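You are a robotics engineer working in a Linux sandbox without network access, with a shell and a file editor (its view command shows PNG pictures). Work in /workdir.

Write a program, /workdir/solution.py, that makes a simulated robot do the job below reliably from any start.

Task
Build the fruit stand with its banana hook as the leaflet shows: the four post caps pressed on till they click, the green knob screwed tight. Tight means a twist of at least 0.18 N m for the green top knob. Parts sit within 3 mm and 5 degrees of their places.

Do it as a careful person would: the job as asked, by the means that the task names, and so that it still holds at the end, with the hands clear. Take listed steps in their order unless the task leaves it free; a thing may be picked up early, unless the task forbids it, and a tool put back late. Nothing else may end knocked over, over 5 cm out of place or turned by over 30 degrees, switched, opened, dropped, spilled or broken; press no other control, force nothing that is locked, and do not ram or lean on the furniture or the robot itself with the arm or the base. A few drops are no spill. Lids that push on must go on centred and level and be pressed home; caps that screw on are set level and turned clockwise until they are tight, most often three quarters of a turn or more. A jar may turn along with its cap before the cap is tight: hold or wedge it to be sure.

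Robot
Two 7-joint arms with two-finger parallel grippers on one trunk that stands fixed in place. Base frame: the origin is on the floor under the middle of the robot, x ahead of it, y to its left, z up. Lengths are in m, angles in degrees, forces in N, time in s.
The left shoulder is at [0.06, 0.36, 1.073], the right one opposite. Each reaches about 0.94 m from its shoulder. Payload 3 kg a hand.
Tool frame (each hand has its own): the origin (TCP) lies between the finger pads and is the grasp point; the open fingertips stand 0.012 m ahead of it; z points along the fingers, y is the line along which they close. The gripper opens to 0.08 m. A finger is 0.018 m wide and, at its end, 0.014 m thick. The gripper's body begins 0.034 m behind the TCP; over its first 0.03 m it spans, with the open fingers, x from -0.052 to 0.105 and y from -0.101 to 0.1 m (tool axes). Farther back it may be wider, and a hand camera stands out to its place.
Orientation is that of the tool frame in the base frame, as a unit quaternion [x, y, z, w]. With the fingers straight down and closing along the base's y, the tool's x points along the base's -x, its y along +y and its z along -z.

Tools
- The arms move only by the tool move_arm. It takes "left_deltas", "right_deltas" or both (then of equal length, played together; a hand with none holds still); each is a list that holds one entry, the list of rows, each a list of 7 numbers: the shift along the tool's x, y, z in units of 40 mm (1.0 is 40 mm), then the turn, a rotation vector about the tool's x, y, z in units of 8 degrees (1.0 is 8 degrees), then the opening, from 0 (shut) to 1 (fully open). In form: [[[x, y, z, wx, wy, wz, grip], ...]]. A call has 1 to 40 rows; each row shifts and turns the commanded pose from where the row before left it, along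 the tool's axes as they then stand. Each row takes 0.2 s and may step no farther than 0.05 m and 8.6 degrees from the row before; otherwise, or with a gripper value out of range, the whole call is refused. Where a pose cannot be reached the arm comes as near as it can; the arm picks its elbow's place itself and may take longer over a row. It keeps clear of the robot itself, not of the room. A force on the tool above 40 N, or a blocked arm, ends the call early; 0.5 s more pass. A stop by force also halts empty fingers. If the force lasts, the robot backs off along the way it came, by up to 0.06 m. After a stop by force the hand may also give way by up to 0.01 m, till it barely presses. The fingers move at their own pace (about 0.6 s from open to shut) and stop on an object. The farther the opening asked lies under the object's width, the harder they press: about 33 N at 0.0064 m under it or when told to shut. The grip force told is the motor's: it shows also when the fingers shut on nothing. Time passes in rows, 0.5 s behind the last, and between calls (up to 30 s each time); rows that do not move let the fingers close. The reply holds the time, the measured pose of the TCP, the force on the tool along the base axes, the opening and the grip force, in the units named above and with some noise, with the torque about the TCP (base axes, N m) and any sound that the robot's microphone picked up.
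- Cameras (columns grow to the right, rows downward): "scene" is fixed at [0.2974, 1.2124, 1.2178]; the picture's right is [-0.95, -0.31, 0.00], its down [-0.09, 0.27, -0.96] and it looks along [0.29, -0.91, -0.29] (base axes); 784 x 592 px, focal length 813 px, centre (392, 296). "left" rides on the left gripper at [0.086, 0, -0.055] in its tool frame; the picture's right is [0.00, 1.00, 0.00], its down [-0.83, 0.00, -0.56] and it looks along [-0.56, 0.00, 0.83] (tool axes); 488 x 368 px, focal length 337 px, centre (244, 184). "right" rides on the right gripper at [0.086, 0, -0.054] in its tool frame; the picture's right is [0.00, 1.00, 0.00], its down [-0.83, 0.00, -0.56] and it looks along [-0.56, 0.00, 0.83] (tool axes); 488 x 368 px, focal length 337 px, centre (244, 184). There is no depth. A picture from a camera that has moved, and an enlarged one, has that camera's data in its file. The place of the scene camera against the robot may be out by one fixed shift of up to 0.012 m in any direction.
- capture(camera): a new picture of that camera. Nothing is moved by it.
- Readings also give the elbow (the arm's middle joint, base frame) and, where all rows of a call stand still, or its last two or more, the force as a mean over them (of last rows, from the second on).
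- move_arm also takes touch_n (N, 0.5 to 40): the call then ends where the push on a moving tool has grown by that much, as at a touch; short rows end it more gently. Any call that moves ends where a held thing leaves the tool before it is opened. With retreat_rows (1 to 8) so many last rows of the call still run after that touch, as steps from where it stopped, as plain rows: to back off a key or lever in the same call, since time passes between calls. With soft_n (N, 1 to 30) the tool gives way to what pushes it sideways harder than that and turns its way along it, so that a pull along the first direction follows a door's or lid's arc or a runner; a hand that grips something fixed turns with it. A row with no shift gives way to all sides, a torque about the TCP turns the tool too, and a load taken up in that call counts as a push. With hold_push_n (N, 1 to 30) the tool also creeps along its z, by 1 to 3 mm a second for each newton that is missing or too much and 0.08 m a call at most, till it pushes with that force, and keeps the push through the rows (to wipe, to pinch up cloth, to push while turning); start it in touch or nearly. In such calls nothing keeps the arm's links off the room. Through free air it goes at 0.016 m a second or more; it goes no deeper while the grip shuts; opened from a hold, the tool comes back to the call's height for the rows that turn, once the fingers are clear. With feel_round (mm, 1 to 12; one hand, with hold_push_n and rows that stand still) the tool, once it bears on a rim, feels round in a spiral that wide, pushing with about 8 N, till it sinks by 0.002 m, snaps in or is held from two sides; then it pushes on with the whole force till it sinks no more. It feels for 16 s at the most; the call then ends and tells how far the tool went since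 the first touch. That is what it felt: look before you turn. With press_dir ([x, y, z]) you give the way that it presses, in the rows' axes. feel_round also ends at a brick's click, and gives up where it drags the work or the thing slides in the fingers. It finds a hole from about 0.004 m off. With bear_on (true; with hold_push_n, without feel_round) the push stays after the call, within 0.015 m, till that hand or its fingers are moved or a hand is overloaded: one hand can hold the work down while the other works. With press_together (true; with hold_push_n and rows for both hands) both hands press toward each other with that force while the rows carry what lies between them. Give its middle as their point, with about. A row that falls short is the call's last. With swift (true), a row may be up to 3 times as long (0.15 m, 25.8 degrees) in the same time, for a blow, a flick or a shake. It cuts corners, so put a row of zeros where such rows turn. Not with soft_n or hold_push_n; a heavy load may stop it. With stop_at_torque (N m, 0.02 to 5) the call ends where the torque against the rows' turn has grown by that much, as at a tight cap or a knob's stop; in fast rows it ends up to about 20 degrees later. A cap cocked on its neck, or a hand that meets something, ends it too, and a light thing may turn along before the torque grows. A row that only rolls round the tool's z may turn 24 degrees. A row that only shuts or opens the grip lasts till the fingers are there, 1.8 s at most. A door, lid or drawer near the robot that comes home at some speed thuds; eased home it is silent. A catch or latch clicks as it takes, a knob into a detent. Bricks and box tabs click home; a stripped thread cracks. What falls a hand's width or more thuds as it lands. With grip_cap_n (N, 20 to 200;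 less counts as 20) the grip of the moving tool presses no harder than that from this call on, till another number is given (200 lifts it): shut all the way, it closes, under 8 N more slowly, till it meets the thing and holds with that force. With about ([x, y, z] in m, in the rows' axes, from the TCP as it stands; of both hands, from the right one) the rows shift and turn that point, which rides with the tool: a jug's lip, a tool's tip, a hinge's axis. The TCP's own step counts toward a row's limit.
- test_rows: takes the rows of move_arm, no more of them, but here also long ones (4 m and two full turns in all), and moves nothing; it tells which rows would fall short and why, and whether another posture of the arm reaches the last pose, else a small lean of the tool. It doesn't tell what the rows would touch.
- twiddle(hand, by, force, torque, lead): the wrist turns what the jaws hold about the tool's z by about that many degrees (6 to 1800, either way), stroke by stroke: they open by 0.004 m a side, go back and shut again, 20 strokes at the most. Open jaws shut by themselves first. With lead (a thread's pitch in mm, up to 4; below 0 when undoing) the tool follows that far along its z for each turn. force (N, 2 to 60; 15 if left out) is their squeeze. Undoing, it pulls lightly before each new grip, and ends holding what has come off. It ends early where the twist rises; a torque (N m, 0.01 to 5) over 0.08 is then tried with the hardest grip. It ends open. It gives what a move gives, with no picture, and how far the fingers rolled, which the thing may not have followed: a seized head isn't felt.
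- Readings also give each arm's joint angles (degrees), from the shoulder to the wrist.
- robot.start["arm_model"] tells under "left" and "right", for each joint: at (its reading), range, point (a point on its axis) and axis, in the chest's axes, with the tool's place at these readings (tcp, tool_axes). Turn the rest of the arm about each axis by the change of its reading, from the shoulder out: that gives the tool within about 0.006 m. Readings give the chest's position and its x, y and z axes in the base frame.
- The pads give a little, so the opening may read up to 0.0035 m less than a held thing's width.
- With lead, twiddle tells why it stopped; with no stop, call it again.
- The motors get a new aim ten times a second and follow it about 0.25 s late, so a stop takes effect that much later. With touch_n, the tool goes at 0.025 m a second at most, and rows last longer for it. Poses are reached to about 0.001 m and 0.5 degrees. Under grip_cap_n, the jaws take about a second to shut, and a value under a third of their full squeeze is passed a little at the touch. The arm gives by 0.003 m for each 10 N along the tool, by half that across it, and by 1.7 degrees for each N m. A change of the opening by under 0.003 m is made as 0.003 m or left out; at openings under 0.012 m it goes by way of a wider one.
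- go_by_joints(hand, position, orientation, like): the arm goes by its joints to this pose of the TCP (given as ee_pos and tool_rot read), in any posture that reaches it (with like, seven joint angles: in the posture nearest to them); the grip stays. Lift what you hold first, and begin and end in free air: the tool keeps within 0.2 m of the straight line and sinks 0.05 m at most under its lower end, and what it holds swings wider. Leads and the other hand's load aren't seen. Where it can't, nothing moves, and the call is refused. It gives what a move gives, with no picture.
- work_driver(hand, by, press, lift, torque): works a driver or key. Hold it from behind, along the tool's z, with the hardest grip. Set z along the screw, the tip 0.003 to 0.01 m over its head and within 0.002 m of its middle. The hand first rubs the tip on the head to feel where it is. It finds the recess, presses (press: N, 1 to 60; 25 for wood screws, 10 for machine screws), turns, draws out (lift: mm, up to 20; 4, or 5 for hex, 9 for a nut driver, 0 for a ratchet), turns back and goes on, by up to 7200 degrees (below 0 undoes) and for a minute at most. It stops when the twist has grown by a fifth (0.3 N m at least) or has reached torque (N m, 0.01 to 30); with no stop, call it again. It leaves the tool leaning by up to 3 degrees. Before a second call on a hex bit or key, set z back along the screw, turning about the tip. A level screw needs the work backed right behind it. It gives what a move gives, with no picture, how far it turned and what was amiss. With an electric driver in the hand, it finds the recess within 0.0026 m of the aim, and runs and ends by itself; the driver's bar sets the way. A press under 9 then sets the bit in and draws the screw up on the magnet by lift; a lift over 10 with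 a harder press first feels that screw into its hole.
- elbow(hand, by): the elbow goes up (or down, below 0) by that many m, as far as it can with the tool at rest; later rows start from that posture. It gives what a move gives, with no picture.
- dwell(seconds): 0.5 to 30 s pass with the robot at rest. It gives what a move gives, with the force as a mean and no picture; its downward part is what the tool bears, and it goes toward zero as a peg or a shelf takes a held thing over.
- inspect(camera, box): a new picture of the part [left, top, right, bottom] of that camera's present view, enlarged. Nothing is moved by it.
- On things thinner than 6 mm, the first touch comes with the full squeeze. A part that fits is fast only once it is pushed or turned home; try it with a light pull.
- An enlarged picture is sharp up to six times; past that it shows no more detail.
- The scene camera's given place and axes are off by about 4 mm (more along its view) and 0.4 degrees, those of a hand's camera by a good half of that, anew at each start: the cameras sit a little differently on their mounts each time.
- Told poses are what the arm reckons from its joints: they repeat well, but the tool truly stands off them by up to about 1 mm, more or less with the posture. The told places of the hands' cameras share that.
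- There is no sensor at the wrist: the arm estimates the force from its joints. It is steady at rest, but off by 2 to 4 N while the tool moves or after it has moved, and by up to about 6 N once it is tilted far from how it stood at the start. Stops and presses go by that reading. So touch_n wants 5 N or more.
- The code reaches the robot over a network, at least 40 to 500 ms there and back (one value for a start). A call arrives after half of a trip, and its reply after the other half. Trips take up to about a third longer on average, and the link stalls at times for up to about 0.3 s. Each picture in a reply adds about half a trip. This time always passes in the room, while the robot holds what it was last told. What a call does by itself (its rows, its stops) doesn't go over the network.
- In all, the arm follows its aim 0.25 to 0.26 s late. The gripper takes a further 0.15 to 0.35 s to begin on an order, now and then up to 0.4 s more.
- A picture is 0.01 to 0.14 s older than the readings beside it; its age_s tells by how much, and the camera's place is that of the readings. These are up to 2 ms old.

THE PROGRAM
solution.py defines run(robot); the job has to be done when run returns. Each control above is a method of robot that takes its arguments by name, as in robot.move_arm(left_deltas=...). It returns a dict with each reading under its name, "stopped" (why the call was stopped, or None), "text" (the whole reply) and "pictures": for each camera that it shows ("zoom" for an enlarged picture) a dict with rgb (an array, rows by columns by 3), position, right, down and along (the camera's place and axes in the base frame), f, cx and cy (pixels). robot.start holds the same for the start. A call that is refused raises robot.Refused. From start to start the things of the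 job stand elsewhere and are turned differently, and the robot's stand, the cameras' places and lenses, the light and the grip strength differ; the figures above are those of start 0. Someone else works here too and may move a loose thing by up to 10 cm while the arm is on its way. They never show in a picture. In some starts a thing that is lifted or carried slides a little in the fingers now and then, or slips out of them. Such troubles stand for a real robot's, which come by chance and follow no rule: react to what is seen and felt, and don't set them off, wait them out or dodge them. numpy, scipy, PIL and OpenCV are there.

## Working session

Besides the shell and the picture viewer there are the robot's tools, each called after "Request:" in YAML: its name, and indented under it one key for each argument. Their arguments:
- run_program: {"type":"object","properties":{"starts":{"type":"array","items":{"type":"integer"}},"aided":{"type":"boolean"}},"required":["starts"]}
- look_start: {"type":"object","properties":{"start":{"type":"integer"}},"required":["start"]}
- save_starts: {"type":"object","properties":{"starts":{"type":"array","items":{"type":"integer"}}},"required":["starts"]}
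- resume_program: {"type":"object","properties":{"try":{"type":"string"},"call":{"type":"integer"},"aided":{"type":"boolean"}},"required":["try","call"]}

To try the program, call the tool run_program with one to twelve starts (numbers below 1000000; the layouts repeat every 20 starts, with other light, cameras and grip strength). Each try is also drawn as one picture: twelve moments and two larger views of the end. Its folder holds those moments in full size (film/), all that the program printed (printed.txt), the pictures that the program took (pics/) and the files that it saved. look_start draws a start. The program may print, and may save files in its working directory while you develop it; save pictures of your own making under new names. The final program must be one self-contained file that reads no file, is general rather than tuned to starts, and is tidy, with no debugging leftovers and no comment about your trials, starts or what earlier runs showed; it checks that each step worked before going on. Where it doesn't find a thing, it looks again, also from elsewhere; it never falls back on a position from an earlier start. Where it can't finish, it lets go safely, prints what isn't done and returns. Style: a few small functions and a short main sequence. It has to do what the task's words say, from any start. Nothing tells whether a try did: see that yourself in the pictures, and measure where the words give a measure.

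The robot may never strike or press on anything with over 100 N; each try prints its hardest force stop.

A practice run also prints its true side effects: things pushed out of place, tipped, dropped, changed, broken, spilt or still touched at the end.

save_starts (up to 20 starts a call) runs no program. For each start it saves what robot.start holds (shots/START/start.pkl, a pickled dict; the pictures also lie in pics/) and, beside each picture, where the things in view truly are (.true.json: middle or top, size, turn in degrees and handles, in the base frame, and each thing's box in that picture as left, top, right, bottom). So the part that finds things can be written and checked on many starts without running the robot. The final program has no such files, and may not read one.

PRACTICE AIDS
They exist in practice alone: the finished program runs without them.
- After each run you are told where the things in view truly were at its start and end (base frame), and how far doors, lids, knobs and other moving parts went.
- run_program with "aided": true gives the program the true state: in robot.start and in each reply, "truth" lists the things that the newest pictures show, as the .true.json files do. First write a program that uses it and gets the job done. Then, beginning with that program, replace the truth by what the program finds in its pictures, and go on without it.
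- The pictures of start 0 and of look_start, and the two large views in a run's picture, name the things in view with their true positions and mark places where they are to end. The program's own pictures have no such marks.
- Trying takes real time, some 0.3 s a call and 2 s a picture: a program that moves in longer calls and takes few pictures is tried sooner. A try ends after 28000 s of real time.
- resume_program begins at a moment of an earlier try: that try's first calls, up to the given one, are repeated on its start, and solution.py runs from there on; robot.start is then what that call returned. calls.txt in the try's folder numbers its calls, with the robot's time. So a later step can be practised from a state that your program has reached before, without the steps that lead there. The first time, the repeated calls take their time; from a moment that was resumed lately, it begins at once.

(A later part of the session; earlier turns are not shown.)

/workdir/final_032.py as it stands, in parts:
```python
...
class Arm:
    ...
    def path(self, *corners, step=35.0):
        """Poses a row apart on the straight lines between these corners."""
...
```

Request:
run_program:
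  starts: [152,153,154,155,156,157,158,159,160,161,162,163]

```text
start 152: the program ran to its end; ended at 1387 s after 691 calls; force stops 0; side effects: none; picture: runs/032_start152/film.png
truly, at the start (base frame, m): bamboo base with posts middle [0.735, 0.02, 0.788], turned -90.0 degrees; long dark board middle [0.862, 0.312, 0.765], turned -92.0 degrees; floor slat middle [0.708, 0.316, 0.755], turned -92.0 degrees; long dark board middle [0.824, 0.313, 0.765], turned -92.0 degrees; floor slat middle [0.664, 0.317, 0.755], turned -92.0 degrees; long dark board middle [0.786, 0.314, 0.765], turned -92.0 degrees; floor slat middle [0.62, 0.319, 0.755], turned -92.0 degrees; long dark board middle [0.748, 0.315, 0.765], turned -92.0 degrees; floor slat middle [0.576, 0.32, 0.755], turned -92.0 degrees; end board with hand slot middle [0.876, -0.235, 0.782], turned -87.0 degrees; notched bearer middle [0.713, -0.173, 0.758], turned -87.0 degrees; end board with hand slot middle [0.836, -0.237, 0.782], turned -87.0 degrees; notched bearer middle [0.715, -0.218, 0.758], turned -87.0 degrees; mast middle [0.863, -0.386, 0.873], turned -87.0 degrees; banana hook arm middle [0.715, -0.273, 0.76], turned -87.0 degrees; green top knob middle [0.632, -0.377, 0.761], turned -87.0 degrees
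truly, at the end (base frame, m): bamboo base with posts middle [0.732, 0.019, 0.788], turned -90.0 degrees; long dark board middle [0.624, 0.02, 0.811], turned -90.0 degrees; floor slat middle [0.656, 0.019, 0.775], turned -90.0 degrees; long dark board middle [0.794, 0.019, 0.811], turned -90.0 degrees; floor slat middle [0.692, 0.019, 0.775], turned -90.0 degrees; long dark board middle [0.624, 0.02, 0.777], turned -90.0 degrees; floor slat middle [0.728, 0.018, 0.775], turned -90.0 degrees; long dark board middle [0.794, 0.018, 0.777], turned -90.0 degrees; floor slat middle [0.764, 0.017, 0.775], turned -90.0 degrees; end board with hand slot middle [0.708, -0.093, 0.794], turned 0.0 degrees; notched bearer middle [0.709, -0.041, 0.764], turned -90.0 degrees; end board with hand slot middle [0.71, 0.131, 0.794], turned 180.0 degrees; notched bearer middle [0.71, 0.079, 0.764], turned -90.0 degrees; mast middle [0.834, 0.018, 0.886], turned -1.0 degrees; banana hook arm middle [0.772, 0.021, 0.992], turned -93.0 degrees; green top knob middle [0.834, 0.018, 1.013], turned -177.0 degrees
Setback: the right arm stopped on its way: stopped in row 7 (right hand): the held thing left the tool.
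The fruit stand is built.

start 153: the program ran to its end; ended at 1882 s after 925 calls; force stops 0; side effects: none; picture: runs/032_start153/film.png
truly, at the start (base frame, m): bamboo base with posts middle [0.785, 0.012, 0.788], turned -87.0 degrees; long dark board middle [0.861, 0.307, 0.765], turned -91.0 degrees; floor slat middle [0.707, 0.309, 0.755], turned -91.0 degrees; long dark board middle [0.823, 0.307, 0.765], turned -91.0 degrees; floor slat middle [0.663, 0.309, 0.755], turned -91.0 degrees; long dark board middle [0.785, 0.308, 0.765], turned -91.0 degrees; floor slat middle [0.619, 0.31, 0.755], turned -91.0 degrees; long dark board middle [0.747, 0.308, 0.765], turned -91.0 degrees; floor slat middle [0.575, 0.311, 0.755], turned -91.0 degrees; end board with hand slot middle [0.88, -0.232, 0.782], turned -88.0 degrees; notched bearer middle [0.718, -0.167, 0.758], turned -88.0 degrees; end board with hand slot middle [0.84, -0.233, 0.782], turned -88.0 degrees; notched bearer middle [0.719, -0.212, 0.758], turned -88.0 degrees; mast middle [0.865, -0.382, 0.873], turned -88.0 degrees; banana hook arm middle [0.719, -0.267, 0.76], turned -88.0 degrees; green top knob middle [0.634, -0.369, 0.761], turned -88.0 degrees
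truly, at the end (base frame, m): bamboo base with posts middle [0.784, 0.012, 0.788], turned -87.0 degrees; long dark board middle [0.676, 0.006, 0.811], turned -87.0 degrees; floor slat middle [0.708, 0.008, 0.775], turned -87.0 degrees; long dark board middle [0.677, 0.005, 0.777], turned -87.0 degrees; floor slat middle [0.744, 0.01, 0.775], turned -87.0 degrees; long dark board middle [0.847, 0.016, 0.811], turned -87.0 degrees; floor slat middle [0.78, 0.012, 0.775], turned -87.0 degrees; long dark board middle [0.847, 0.015, 0.777], turned -87.0 degrees; floor slat middle [0.815, 0.014, 0.775], turned -87.0 degrees; end board with hand slot middle [0.769, -0.1, 0.794], turned -177.0 degrees; notched bearer middle [0.764, -0.049, 0.764], turned -87.0 degrees; end board with hand slot middle [0.755, 0.123, 0.794], turned -177.0 degrees; notched bearer middle [0.758, 0.071, 0.764], turned -87.0 degrees; mast middle [0.886, 0.018, 0.886], turned 3.0 degrees; banana hook arm middle [0.823, 0.015, 0.992], turned -88.0 degrees; green top knob middle [0.885, 0.018, 1.013], turned -174.0 degrees
Setback: the bearer is not where it was.
Setback: the end board is not in the right hand.
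Setback: the long board is not in the left hand.
Setback: the long board does not go in.
Setback: the long board does not go in.
Setback: the long board is not where it was.
The fruit stand is built.

start 154: the program ran to its end; ended at 1829 s after 841 calls; force stops 0; side effects: none; picture: runs/032_start154/film.png
truly, at the start (base frame, m): bamboo base with posts middle [0.77, 0.019, 0.788], turned -86.0 degrees; long dark board middle [0.87, 0.314, 0.765], turned -91.0 degrees; floor slat middle [0.716, 0.317, 0.755], turned -91.0 degrees; long dark board middle [0.832, 0.314, 0.765], turned -91.0 degrees; floor slat middle [0.672, 0.318, 0.755], turned -91.0 degrees; long dark board middle [0.794, 0.315, 0.765], turned -91.0 degrees; floor slat middle [0.628, 0.319, 0.755], turned -91.0 degrees; long dark board middle [0.756, 0.316, 0.765], turned -91.0 degrees; floor slat middle [0.584, 0.32, 0.755], turned -91.0 degrees; end board with hand slot middle [0.865, -0.229, 0.782], turned -86.0 degrees; notched bearer middle [0.701, -0.17, 0.758], turned -86.0 degrees; end board with hand slot middle [0.825, -0.232, 0.782], turned -86.0 degrees; notched bearer middle [0.704, -0.215, 0.758], turned -86.0 degrees; mast middle [0.855, -0.38, 0.873], turned -86.0 degrees; banana hook arm middle [0.705, -0.27, 0.76], turned -86.0 degrees; green top knob middle [0.625, -0.376, 0.761], turned -86.0 degrees
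truly, at the end (base frame, m): bamboo base with posts middle [0.77, 0.021, 0.788], turned -86.0 degrees; long dark board middle [0.662, 0.012, 0.811], turned -86.0 degrees; floor slat middle [0.693, 0.015, 0.775], turned -86.0 degrees; long dark board middle [0.832, 0.025, 0.811], turned -86.0 degrees; floor slat middle [0.729, 0.018, 0.775], turned -86.0 degrees; long dark board middle [0.662, 0.012, 0.777], turned -86.0 degrees; floor slat middle [0.765, 0.021, 0.775], turned -86.0 degrees; long dark board middle [0.832, 0.025, 0.777], turned -86.0 degrees; floor slat middle [0.801, 0.022, 0.775], turned -86.0 degrees; end board with hand slot middle [0.756, -0.092, 0.794], turned -176.0 degrees; notched bearer middle [0.751, -0.041, 0.764], turned -86.0 degrees; end board with hand slot middle [0.739, 0.131, 0.794], turned -176.0 degrees; notched bearer middle [0.743, 0.079, 0.764], turned -86.0 degrees; mast middle [0.872, 0.029, 0.886], turned 4.0 degrees; banana hook arm middle [0.809, 0.025, 0.992], turned -87.0 degrees; green top knob middle [0.871, 0.029, 1.013], turned -169.0 degrees
Setback: the right arm stopped on its way: stopped in row 3 (right hand): the held thing left the tool.
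Setback: the slat is not in the left hand.
Setback: the right arm stopped on its way: stopped in row 5 (right hand): the held thing left the tool.
Setback: the stand did not slide all the way.
The fruit stand is built.

start 155: the program ran to its end; ended at 1329 s after 669 calls; force stops 0; side effects: none; picture: runs/032_start155/film.png
truly, at the start (base frame, m): bamboo base with posts middle [0.746, 0.024, 0.788], turned -89.0 degrees; long dark board middle [0.867, 0.325, 0.765], turned -90.0 degrees; floor slat middle [0.713, 0.325, 0.755], turned -90.0 degrees; long dark board middle [0.829, 0.325, 0.765], turned -90.0 degrees; floor slat middle [0.669, 0.325, 0.755], turned -90.0 degrees; long dark board middle [0.791, 0.325, 0.765], turned -90.0 degrees; floor slat middle [0.625, 0.325, 0.755], turned -90.0 degrees; long dark board middle [0.753, 0.325, 0.765], turned -90.0 degrees; floor slat middle [0.581, 0.325, 0.755], turned -90.0 degrees; end board with hand slot middle [0.863, -0.235, 0.782], turned -87.0 degrees; notched bearer middle [0.699, -0.173, 0.758], turned -87.0 degrees; end board with hand slot middle [0.823, -0.237, 0.782], turned -87.0 degrees; notched bearer middle [0.702, -0.218, 0.758], turned -87.0 degrees; mast middle [0.851, -0.386, 0.873], turned -87.0 degrees; banana hook arm middle [0.702, -0.273, 0.76], turned -87.0 degrees; green top knob middle [0.62, -0.378, 0.761], turned -87.0 degrees
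truly, at the end (base frame, m): bamboo base with posts middle [0.745, 0.025, 0.788], turned -89.0 degrees; long dark board middle [0.638, 0.023, 0.811], turned -89.0 degrees; floor slat middle [0.668, 0.023, 0.775], turned -89.0 degrees; long dark board middle [0.808, 0.024, 0.811], turned -89.0 degrees; floor slat middle [0.777, 0.024, 0.775], turned -89.0 degrees; long dark board middle [0.637, 0.022, 0.777], turned -89.0 degrees; floor slat middle [0.705, 0.023, 0.775], turned -90.0 degrees; long dark board middle [0.808, 0.025, 0.777], turned -89.0 degrees; floor slat middle [0.741, 0.024, 0.775], turned -89.0 degrees; end board with hand slot middle [0.725, -0.088, 0.794], turned -179.0 degrees; notched bearer middle [0.723, -0.036, 0.764], turned -89.0 degrees; end board with hand slot middle [0.721, 0.136, 0.794], turned -179.0 degrees; notched bearer middle [0.722, 0.085, 0.764], turned -89.0 degrees; mast middle [0.848, 0.027, 0.886], turned 1.0 degrees; banana hook arm middle [0.785, 0.027, 0.992], turned -90.0 degrees; green top knob middle [0.847, 0.027, 1.013], turned -174.0 degrees
Setback: the slat is not in the left hand.
The fruit stand is built.

start 156: the program ran to its end; ended at 1287 s after 711 calls; force stops 0; side effects: none; picture: runs/032_start156/film.png
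truly, at the start (base frame, m): bamboo base with posts middle [0.71, 0.033, 0.788], turned -89.0 degrees; long dark board middle [0.868, 0.322, 0.765], turned -91.0 degrees; floor slat middle [0.714, 0.324, 0.755], turned -91.0 degrees; long dark board middle [0.83, 0.323, 0.765], turned -91.0 degrees; floor slat middle [0.67, 0.325, 0.755], turned -91.0 degrees; long dark board middle [0.792, 0.323, 0.765], turned -91.0 degrees; floor slat middle [0.626, 0.326, 0.755], turned -91.0 degrees; long dark board middle [0.754, 0.324, 0.765], turned -91.0 degrees; floor slat middle [0.582, 0.326, 0.755], turned -91.0 degrees; end board with hand slot middle [0.865, -0.235, 0.782], turned -90.0 degrees; notched bearer middle [0.705, -0.165, 0.758], turned -90.0 degrees; end board with hand slot middle [0.825, -0.235, 0.782], turned -90.0 degrees; notched bearer middle [0.705, -0.21, 0.758], turned -90.0 degrees; mast middle [0.845, -0.385, 0.873], turned -90.0 degrees; banana hook arm middle [0.703, -0.265, 0.76], turned -90.0 degrees; green top knob middle [0.615, -0.365, 0.761], turned -90.0 degrees
truly, at the end (base frame, m): bamboo base with posts middle [0.71, 0.033, 0.788], turned -90.0 degrees; long dark board middle [0.602, 0.031, 0.811], turned -90.0 degrees; floor slat middle [0.633, 0.032, 0.775], turned -90.0 degrees; long dark board middle [0.772, 0.032, 0.811], turned -90.0 degrees; floor slat middle [0.669, 0.033, 0.775], turned -90.0 degrees; long dark board middle [0.602, 0.031, 0.777], turned -90.0 degrees; floor slat middle [0.705, 0.033, 0.775], turned -90.0 degrees; long dark board middle [0.772, 0.033, 0.777], turned -90.0 degrees; floor slat middle [0.741, 0.032, 0.775], turned -90.0 degrees; end board with hand slot middle [0.687, -0.079, 0.794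], turned -180.0 degrees; notched bearer middle [0.687, -0.028, 0.764], turned -90.0 degrees; end board with hand slot middle [0.686, 0.145, 0.794], turned -180.0 degrees; notched bearer middle [0.686, 0.092, 0.764], turned -90.0 degrees; mast middle [0.812, 0.033, 0.885], turned 0.0 degrees; banana hook arm middle [0.75, 0.035, 0.992], turned -91.0 degrees; green top knob middle [0.812, 0.033, 1.013], turned -179.0 degrees
Setback: the slat is not where it was.
Setback: the left arm stopped on its way: stopped in row 5 (left hand): the held thing left the tool.
The fruit stand is built.

start 157: the program ran to its end; ended at 1128 s after 622 calls; force stops 0; side effects: none; picture: runs/032_start157/film.png
truly, at the start (base frame, m): bamboo base with posts middle [0.72, 0.029, 0.788], turned -90.0 degrees; long dark board middle [0.867, 0.325, 0.765], turned -90.0 degrees; floor slat middle [0.713, 0.325, 0.755], turned -90.0 degrees; long dark board middle [0.829, 0.325, 0.765], turned -90.0 degrees; floor slat middle [0.669, 0.325, 0.755], turned -90.0 degrees; long dark board middle [0.791, 0.325, 0.765], turned -90.0 degrees; floor slat middle [0.625, 0.325, 0.755], turned -90.0 degrees; long dark board middle [0.753, 0.325, 0.765], turned -90.0 degrees; floor slat middle [0.581, 0.325, 0.755], turned -90.0 degrees; end board with hand slot middle [0.865, -0.235, 0.782], turned -90.0 degrees; notched bearer middle [0.705, -0.165, 0.758], turned -90.0 degrees; end board with hand slot middle [0.825, -0.235, 0.782], turned -90.0 degrees; notched bearer middle [0.705, -0.21, 0.758], turned -90.0 degrees; mast middle [0.845, -0.385, 0.873], turned -90.0 degrees; banana hook arm middle [0.703, -0.265, 0.76], turned -90.0 degrees; green top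 knob middle [0.615, -0.365, 0.761], turned -90.0 degrees
truly, at the end (base frame, m): bamboo base with posts middle [0.718, 0.028, 0.788], turned -90.0 degrees; long dark board middle [0.611, 0.027, 0.811], turned -90.0 degrees; floor slat middle [0.642, 0.027, 0.775], turned -90.0 degrees; long dark board middle [0.781, 0.026, 0.811], turned -90.0 degrees; floor slat middle [0.678, 0.027, 0.775], turned -90.0 degrees; long dark board middle [0.611, 0.027, 0.777], turned -90.0 degrees; floor slat middle [0.714, 0.027, 0.775], turned -90.0 degrees; long dark board middle [0.781, 0.026, 0.777], turned -90.0 degrees; floor slat middle [0.75, 0.027, 0.775], turned -90.0 degrees; end board with hand slot middle [0.696, -0.085, 0.794], turned 180.0 degrees; notched bearer middle [0.696, -0.033, 0.764], turned -90.0 degrees; end board with hand slot middle [0.695, 0.139, 0.794], turned 180.0 degrees; notched bearer middle [0.696, 0.087, 0.764], turned -90.0 degrees; mast middle [0.821, 0.028, 0.885], turned 0.0 degrees; banana hook arm middle [0.759, 0.029, 0.992], turned -91.0 degrees; green top knob middle [0.821, 0.028, 1.013], turned -175.0 degrees
The fruit stand is built.

start 158: the program ran to its end; ended at 1370 s after 624 calls; force stops 0; side effects: none; picture: runs/032_start158/film.png
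truly, at the start (base frame, m): bamboo base with posts middle [0.764, 0.033, 0.788], turned -87.0 degrees; long dark board middle [0.867, 0.325, 0.765], turned -90.0 degrees; floor slat middle [0.713, 0.325, 0.755], turned -90.0 degrees; long dark board middle [0.829, 0.325, 0.765], turned -90.0 degrees; floor slat middle [0.669, 0.325, 0.755], turned -90.0 degrees; long dark board middle [0.791, 0.325, 0.765], turned -90.0 degrees; floor slat middle [0.625, 0.325, 0.755], turned -90.0 degrees; long dark board middle [0.753, 0.325, 0.765], turned -90.0 degrees; floor slat middle [0.581, 0.325, 0.755], turned -90.0 degrees; end board with hand slot middle [0.865, -0.235, 0.782], turned -90.0 degrees; notched bearer middle [0.705, -0.165, 0.758], turned -90.0 degrees; end board with hand slot middle [0.825, -0.235, 0.782], turned -90.0 degrees; notched bearer middle [0.705, -0.21, 0.758], turned -90.0 degrees; mast middle [0.845, -0.385, 0.873], turned -90.0 degrees; banana hook arm middle [0.703, -0.265, 0.76], turned -90.0 degrees; green top knob middle [0.615, -0.365, 0.761], turned -90.0 degrees
truly, at the end (base frame, m): bamboo base with posts middle [0.763, 0.033, 0.788], turned -87.0 degrees; long dark board middle [0.655, 0.026, 0.811], turned -87.0 degrees; floor slat middle [0.687, 0.029, 0.775], turned -87.0 degrees; long dark board middle [0.825, 0.035, 0.811], turned -87.0 degrees; floor slat middle [0.723, 0.031, 0.775], turned -87.0 degrees; long dark board middle [0.655, 0.027, 0.777], turned -87.0 degrees; floor slat middle [0.759, 0.033, 0.775], turned -87.0 degrees; long dark board middle [0.825, 0.035, 0.777], turned -87.0 degrees; floor slat middle [0.795, 0.035, 0.775], turned -87.0 degrees; end board with hand slot middle [0.746, -0.081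, 0.794], turned -177.0 degrees; notched bearer middle [0.743, -0.028, 0.764], turned -87.0 degrees; end board with hand slot middle [0.734, 0.143, 0.794], turned -177.0 degrees; notched bearer middle [0.737, 0.091, 0.764], turned -87.0 degrees; mast middle [0.865, 0.039, 0.885], turned 3.0 degrees; banana hook arm middle [0.803, 0.037, 0.992], turned -88.0 degrees; green top knob middle [0.865, 0.039, 1.013], turned -174.0 degrees
The fruit stand is built.

start 159: the program ran to its end; ended at 1512 s after 776 calls; force stops 0; side effects: none; picture: runs/032_start159/film.png
truly, at the start (base frame, m): bamboo base with posts middle [0.788, 0.02, 0.788], turned -96.0 degrees; long dark board middle [0.867, 0.325, 0.765], turned -90.0 degrees; floor slat middle [0.713, 0.325, 0.755], turned -90.0 degrees; long dark board middle [0.829, 0.325, 0.765], turned -90.0 degrees; floor slat middle [0.669, 0.325, 0.755], turned -90.0 degrees; long dark board middle [0.791, 0.325, 0.765], turned -90.0 degrees; floor slat middle [0.625, 0.325, 0.755], turned -90.0 degrees; long dark board middle [0.753, 0.325, 0.765], turned -90.0 degrees; floor slat middle [0.581, 0.325, 0.755], turned -90.0 degrees; end board with hand slot middle [0.865, -0.235, 0.782], turned -90.0 degrees; notched bearer middle [0.705, -0.165, 0.758], turned -90.0 degrees; end board with hand slot middle [0.825, -0.235, 0.782], turned -90.0 degrees; notched bearer middle [0.705, -0.21, 0.758], turned -90.0 degrees; mast middle [0.845, -0.385, 0.873], turned -90.0 degrees; banana hook arm middle [0.703, -0.265, 0.76], turned -90.0 degrees; green top knob middle [0.615, -0.365, 0.761], turned -90.0 degrees
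truly, at the end (base frame, m): bamboo base with posts middle [0.787, 0.02, 0.788], turned -96.0 degrees; long dark board middle [0.68, 0.032, 0.811], turned -96.0 degrees; floor slat middle [0.711, 0.028, 0.775], turned -96.0 degrees; long dark board middle [0.849, 0.012, 0.811], turned -96.0 degrees; floor slat middle [0.747, 0.025, 0.775], turned -96.0 degrees; long dark board middle [0.68, 0.031, 0.777], turned -96.0 degrees; floor slat middle [0.782, 0.02, 0.775], turned -96.0 degrees; long dark board middle [0.849, 0.013, 0.777], turned -96.0 degrees; floor slat middle [0.818, 0.016, 0.775], turned -96.0 degrees; end board with hand slot middle [0.752, -0.088, 0.794], turned 174.0 degrees; notched bearer middle [0.758, -0.037, 0.764], turned -96.0 degrees; end board with hand slot middle [0.776, 0.134, 0.794], turned 174.0 degrees; notched bearer middle [0.771, 0.082, 0.764], turned -96.0 degrees; mast middle [0.888, 0.01, 0.886], turned -6.0 degrees; banana hook arm middle [0.826, 0.017, 0.992], turned -97.0 degrees; green top knob middle [0.888, 0.01, 1.013], turned 176.0 degrees
Setback: the bearer is not where it was.
Setback: the long board is not in the left hand.
Setback: the right arm stopped on its way: stopped in row 5 (right hand): the held thing left the tool.
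The fruit stand is built.

start 160: the program ran to its end; ended at 1537 s after 716 calls; force stops 0; side effects: none; picture: runs/032_start160/film.png
truly, at the start (base frame, m): bamboo base with posts middle [0.701, 0.02, 0.788], turned -87.0 degrees; long dark board middle [0.867, 0.325, 0.765], turned -90.0 degrees; floor slat middle [0.713, 0.325, 0.755], turned -90.0 degrees; long dark board middle [0.829, 0.325, 0.765], turned -90.0 degrees; floor slat middle [0.669, 0.325, 0.755], turned -90.0 degrees; long dark board middle [0.791, 0.325, 0.765], turned -90.0 degrees; floor slat middle [0.625, 0.325, 0.755], turned -90.0 degrees; long dark board middle [0.753, 0.325, 0.765], turned -90.0 degrees; floor slat middle [0.581, 0.325, 0.755], turned -90.0 degrees; end board with hand slot middle [0.876, -0.227, 0.782], turned -89.0 degrees; notched bearer middle [0.714, -0.161, 0.758], turned -89.0 degrees; end board with hand slot middle [0.836, -0.228, 0.782], turned -89.0 degrees; notched bearer middle [0.715, -0.206, 0.758], turned -89.0 degrees; mast middle [0.859, -0.378, 0.873], turned -89.0 degrees; banana hook arm middle [0.714, -0.261, 0.76], turned -89.0 degrees; green top knob middle [0.629, -0.363, 0.761], turned -89.0 degrees
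truly, at the end (base frame, m): bamboo base with posts middle [0.7, 0.018, 0.788], turned -87.0 degrees; long dark board middle [0.593, 0.013, 0.811], turned -87.0 degrees; floor slat middle [0.623, 0.014, 0.775], turned -88.0 degrees; long dark board middle [0.762, 0.02, 0.811], turned -87.0 degrees; floor slat middle [0.659, 0.016, 0.775], turned -88.0 degrees; long dark board middle [0.592, 0.013, 0.777], turned -87.0 degrees; floor slat middle [0.696, 0.018, 0.775], turned -88.0 degrees; long dark board middle [0.762, 0.02, 0.777], turned -87.0 degrees; floor slat middle [0.732, 0.019, 0.775], turned -88.0 degrees; end board with hand slot middle [0.682, -0.095, 0.794], turned -177.0 degrees; notched bearer middle [0.68, -0.043, 0.764], turned -87.0 degrees; end board with hand slot middle [0.671, 0.129, 0.794], turned -177.0 degrees; notched bearer middle [0.674, 0.077, 0.764], turned -87.0 degrees; mast middle [0.802, 0.024, 0.886], turned 2.0 degrees; banana hook arm middle [0.74, 0.022, 0.992], turned -88.0 degrees; green top knob middle [0.802, 0.024, 1.013], turned -176.0 degrees
Setback: the bearer is not where it was.
Setback: the end board is not in the right hand.
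The fruit stand is built.

start 161: the program ran to its end; ended at 1244 s after 679 calls; force stops 0; side effects: none; picture: runs/032_start161/film.png
truly, at the start (base frame, m): bamboo base with posts middle [0.718, 0.021, 0.788], turned -90.0 degrees; long dark board middle [0.864, 0.308, 0.765], turned -92.0 degrees; floor slat middle [0.71, 0.313, 0.755], turned -92.0 degrees; long dark board middle [0.826, 0.309, 0.765], turned -92.0 degrees; floor slat middle [0.666, 0.315, 0.755], turned -92.0 degrees; long dark board middle [0.788, 0.31, 0.765], turned -92.0 degrees; floor slat middle [0.622, 0.316, 0.755], turned -92.0 degrees; long dark board middle [0.75, 0.312, 0.765], turned -92.0 degrees; floor slat middle [0.578, 0.318, 0.755], turned -92.0 degrees; end board with hand slot middle [0.863, -0.23, 0.782], turned -88.0 degrees; notched bearer middle [0.701, -0.165, 0.758], turned -88.0 degrees; end board with hand slot middle [0.823, -0.232, 0.782], turned -88.0 degrees; notched bearer middle [0.702, -0.21, 0.758], turned -88.0 degrees; mast middle [0.847, -0.381, 0.873], turned -88.0 degrees; banana hook arm middle [0.701, -0.265, 0.76], turned -88.0 degrees; green top knob middle [0.616, -0.367, 0.761], turned -88.0 degrees
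truly, at the end (base frame, m): bamboo base with posts middle [0.718, 0.02, 0.788], turned -90.0 degrees; long dark board middle [0.61, 0.019, 0.811], turned -90.0 degrees; floor slat middle [0.642, 0.019, 0.775], turned -90.0 degrees; long dark board middle [0.78, 0.019, 0.811], turned -90.0 degrees; floor slat middle [0.677, 0.02, 0.775], turned -90.0 degrees; long dark board middle [0.61, 0.019, 0.777], turned -90.0 degrees; floor slat middle [0.713, 0.02, 0.775], turned -90.0 degrees; long dark board middle [0.779, 0.02, 0.777], turned -90.0 degrees; floor slat middle [0.749, 0.02, 0.775], turned -90.0 degrees; end board with hand slot middle [0.696, -0.092, 0.794], turned -180.0 degrees; notched bearer middle [0.695, -0.04, 0.764], turned -90.0 degrees; end board with hand slot middle [0.695, 0.133, 0.794], turned -180.0 degrees; notched bearer middle [0.695, 0.08, 0.764], turned -90.0 degrees; mast middle [0.82, 0.021, 0.886], turned 0.0 degrees; banana hook arm middle [0.758, 0.022, 0.992], turned -91.0 degrees; green top knob middle [0.82, 0.021, 1.013], turned -173.0 degrees
Setback: the fingers met something over the slat.
The fruit stand is built.

start 162: the program ran to its end; ended at 1301 s after 741 calls; force stops 0; side effects: none; picture: runs/032_start162/film.png
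truly, at the start (base frame, m): bamboo base with posts middle [0.767, 0.017, 0.788], turned -88.0 degrees; long dark board middle [0.867, 0.325, 0.765], turned -90.0 degrees; floor slat middle [0.713, 0.325, 0.755], turned -90.0 degrees; long dark board middle [0.829, 0.325, 0.765], turned -90.0 degrees; floor slat middle [0.669, 0.325, 0.755], turned -90.0 degrees; long dark board middle [0.791, 0.325, 0.765], turned -90.0 degrees; floor slat middle [0.625, 0.325, 0.755], turned -90.0 degrees; long dark board middle [0.753, 0.325, 0.765], turned -90.0 degrees; floor slat middle [0.581, 0.325, 0.755], turned -90.0 degrees; end board with hand slot middle [0.865, -0.235, 0.782], turned -90.0 degrees; notched bearer middle [0.705, -0.165, 0.758], turned -90.0 degrees; end board with hand slot middle [0.825, -0.235, 0.782], turned -90.0 degrees; notched bearer middle [0.705, -0.21, 0.758], turned -90.0 degrees; mast middle [0.845, -0.385, 0.873], turned -90.0 degrees; banana hook arm middle [0.703, -0.265, 0.76], turned -90.0 degrees; green top knob middle [0.615, -0.365, 0.761], turned -90.0 degrees
truly, at the end (base frame, m): bamboo base with posts middle [0.766, 0.018, 0.788], turned -88.0 degrees; long dark board middle [0.658, 0.013, 0.811], turned -88.0 degrees; floor slat middle [0.689, 0.015, 0.775], turned -89.0 degrees; long dark board middle [0.828, 0.018, 0.811], turned -88.0 degrees; floor slat middle [0.725, 0.016, 0.775], turned -89.0 degrees; long dark board middle [0.658, 0.013, 0.777], turned -88.0 degrees; floor slat middle [0.761, 0.017, 0.775], turned -89.0 degrees; long dark board middle [0.827, 0.019, 0.777], turned -88.0 degrees; floor slat middle [0.797, 0.018, 0.775], turned -89.0 degrees; end board with hand slot middle [0.747, -0.095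, 0.794], turned -178.0 degrees; notched bearer middle [0.744, -0.043, 0.764], turned -89.0 degrees; end board with hand slot middle [0.739, 0.129, 0.794], turned -178.0 degrees; notched bearer middle [0.741, 0.077, 0.764], turned -89.0 degrees; mast middle [0.868, 0.021, 0.886], turned 2.0 degrees; banana hook arm middle [0.805, 0.02, 0.992], turned -89.0 degrees; green top knob middle [0.868, 0.021, 1.013], turned -173.0 degrees
Setback: the stand is not where it was.
Setback: the left arm stopped on its way: stopped in row 8 (left hand): the held thing left the tool.
The fruit stand is built.

start 163: the program ran to its end; ended at 1154 s after 633 calls; force stops 0; side effects: none; picture: runs/032_start163/film.png
truly, at the start (base frame, m): bamboo base with posts middle [0.75, 0.01, 0.788], turned -93.0 degrees; long dark board middle [0.867, 0.325, 0.765], turned -90.0 degrees; floor slat middle [0.713, 0.325, 0.755], turned -90.0 degrees; long dark board middle [0.829, 0.325, 0.765], turned -90.0 degrees; floor slat middle [0.669, 0.325, 0.755], turned -90.0 degrees; long dark board middle [0.791, 0.325, 0.765], turned -90.0 degrees; floor slat middle [0.625, 0.325, 0.755], turned -90.0 degrees; long dark board middle [0.753, 0.325, 0.765], turned -90.0 degrees; floor slat middle [0.581, 0.325, 0.755], turned -90.0 degrees; end board with hand slot middle [0.865, -0.235, 0.782], turned -90.0 degrees; notched bearer middle [0.705, -0.165, 0.758], turned -90.0 degrees; end board with hand slot middle [0.825, -0.235, 0.782], turned -90.0 degrees; notched bearer middle [0.705, -0.21, 0.758], turned -90.0 degrees; mast middle [0.845, -0.385, 0.873], turned -90.0 degrees; banana hook arm middle [0.703, -0.265, 0.76], turned -90.0 degrees; green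 top knob middle [0.615, -0.365, 0.761], turned -90.0 degrees
truly, at the end (base frame, m): bamboo base with posts middle [0.749, 0.011, 0.788], turned -93.0 degrees; long dark board middle [0.641, 0.016, 0.811], turned -93.0 degrees; floor slat middle [0.672, 0.014, 0.775], turned -93.0 degrees; long dark board middle [0.811, 0.006, 0.811], turned -93.0 degrees; floor slat middle [0.708, 0.013, 0.775], turned -93.0 degrees; long dark board middle [0.641, 0.016, 0.777], turned -93.0 degrees; floor slat middle [0.744, 0.011, 0.775], turned -93.0 degrees; long dark board middle [0.811, 0.007, 0.777], turned -93.0 degrees; floor slat middle [0.78, 0.008, 0.775], turned -93.0 degrees; end board with hand slot middle [0.72, -0.1, 0.794], turned 177.0 degrees; notched bearer middle [0.723, -0.048, 0.764], turned -93.0 degrees; end board with hand slot middle [0.732, 0.123, 0.794], turned 177.0 degrees; notched bearer middle [0.729, 0.072, 0.764], turned -93.0 degrees; mast middle [0.851, 0.005, 0.886], turned -4.0 degrees; banana hook arm middle [0.789, 0.01, 0.992], turned -94.0 degrees; green top knob middle [0.851, 0.005, 1.013], turned 179.0 degrees
The fruit stand is built.
```

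```bash
cd /workdir; ls runs/032_start152/film; ls runs/032_start152/pics | sort -n | tail -8; python3 - <<'EOF'
from PIL import Image
import glob,os
ims=[]
for s in range(152,164):
    fs=sorted((f for f in glob.glob(f'runs/032_start{s}/pics/*.png')),key=lambda f:int(os.path.basename(f).split('_')[0]))
    ims.append([Image.open(f).convert('RGB') for f in fs[-2:]])
W,H=488,368
for part in (0,1):
    M=Image.new('RGB',(4*W,3*H))
    for k,pair in enumerate(ims[6*part:6*part+6]):
        for j,im in enumerate(pair): M.paste(im.resize((W,H)).rotate(180),(((2*k+j)%4)*W,((2*k+j)//4)*H))
    M.save(f'pics/end{part}.png')
EOF
```

```text
00_0s.png
01_35s.png
02_96s.png
03_137s.png
04_192s.png
05_308s.png
06_430s.png
07_670s.png
08_785s.png
09_920s.png
10_1185s.png
11_1387s.png
731_left.json
731_left.png
733_left.json
733_left.png
746_zoom.json
746_zoom.png
747_zoom.json
747_zoom.png
```

View /workdir/pics/end0.png

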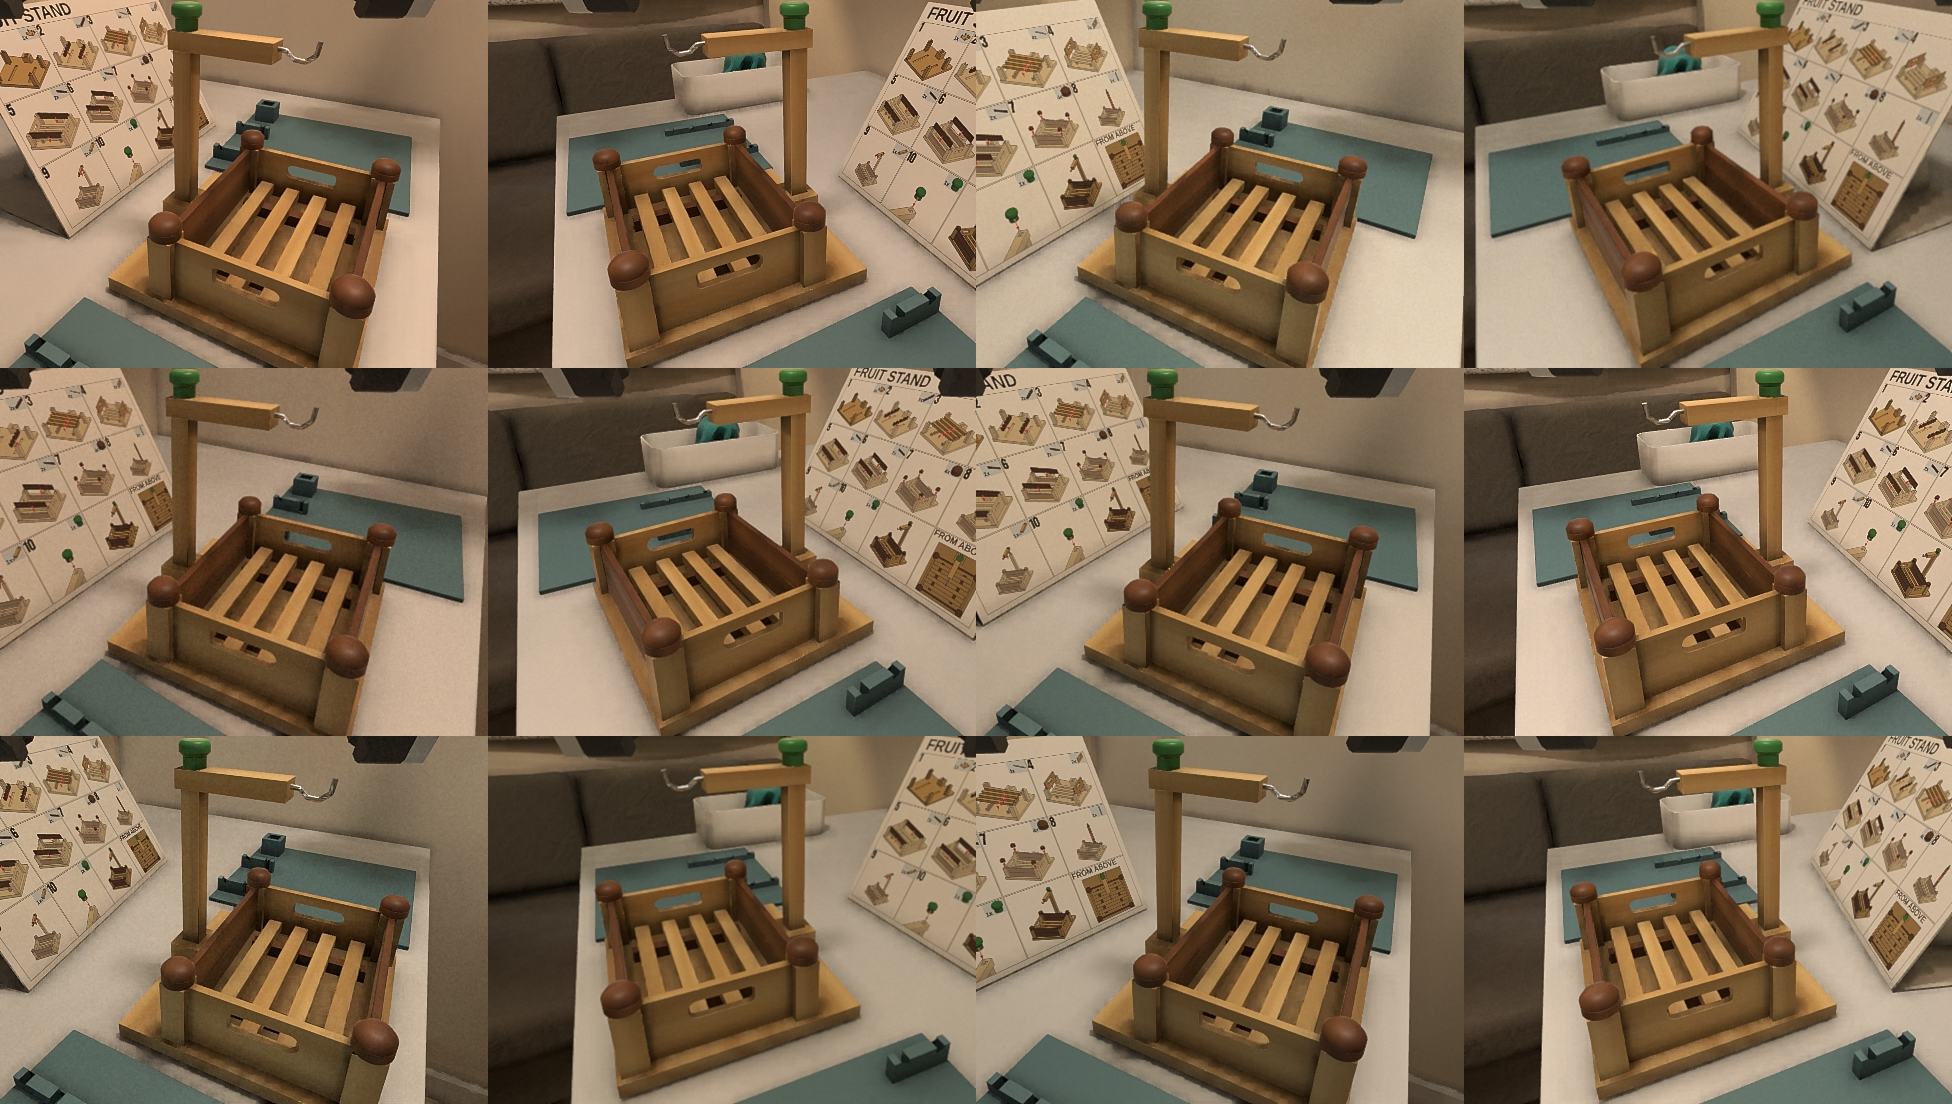

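View /workdir/pics/end1.png

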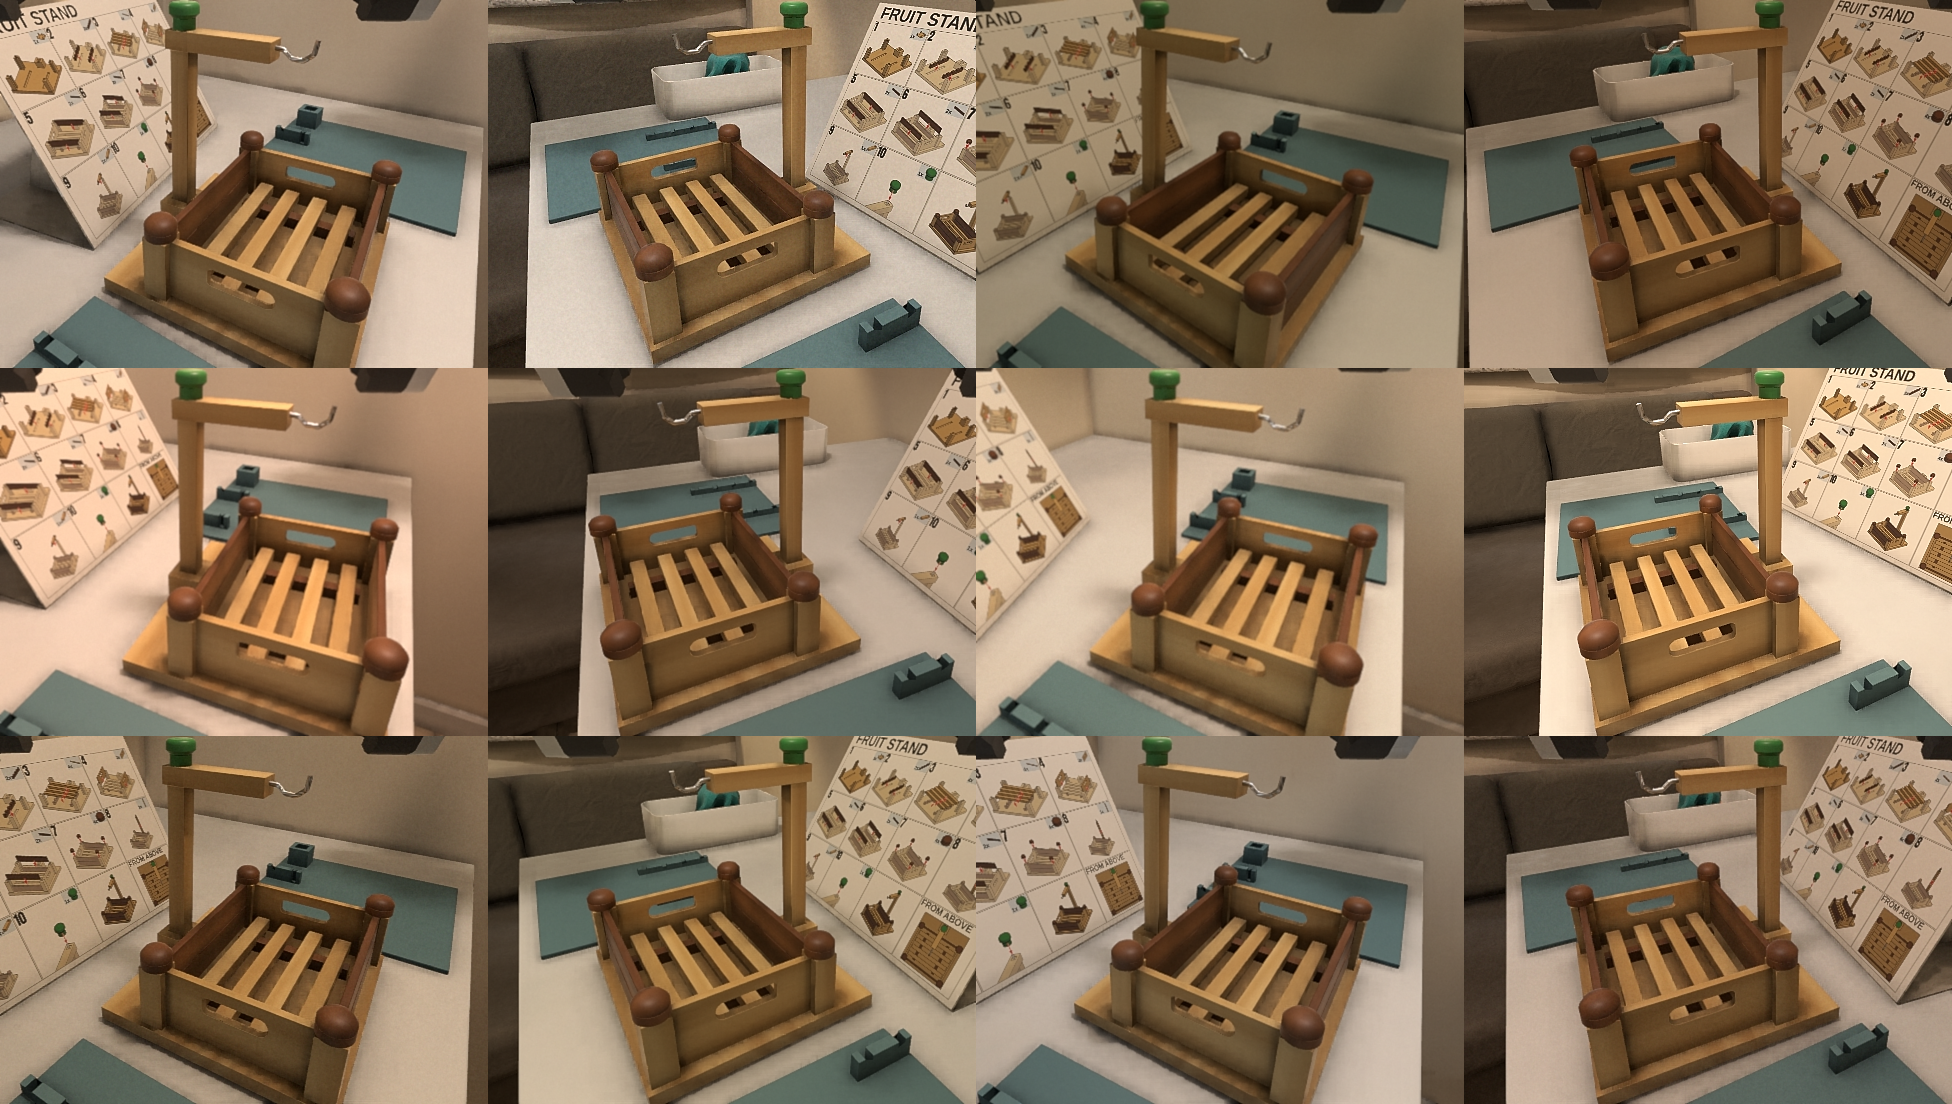

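```bash
cd /workdir; cmp solution.py final_032.py && echo same; cat runs/032_start1*/printed.txt | grep -c "left the tool\|is not in the"; grep -l "left the tool\|is not in the" runs/032_start1*/printed.txt | wc -l
```

```text
same
12
8
```

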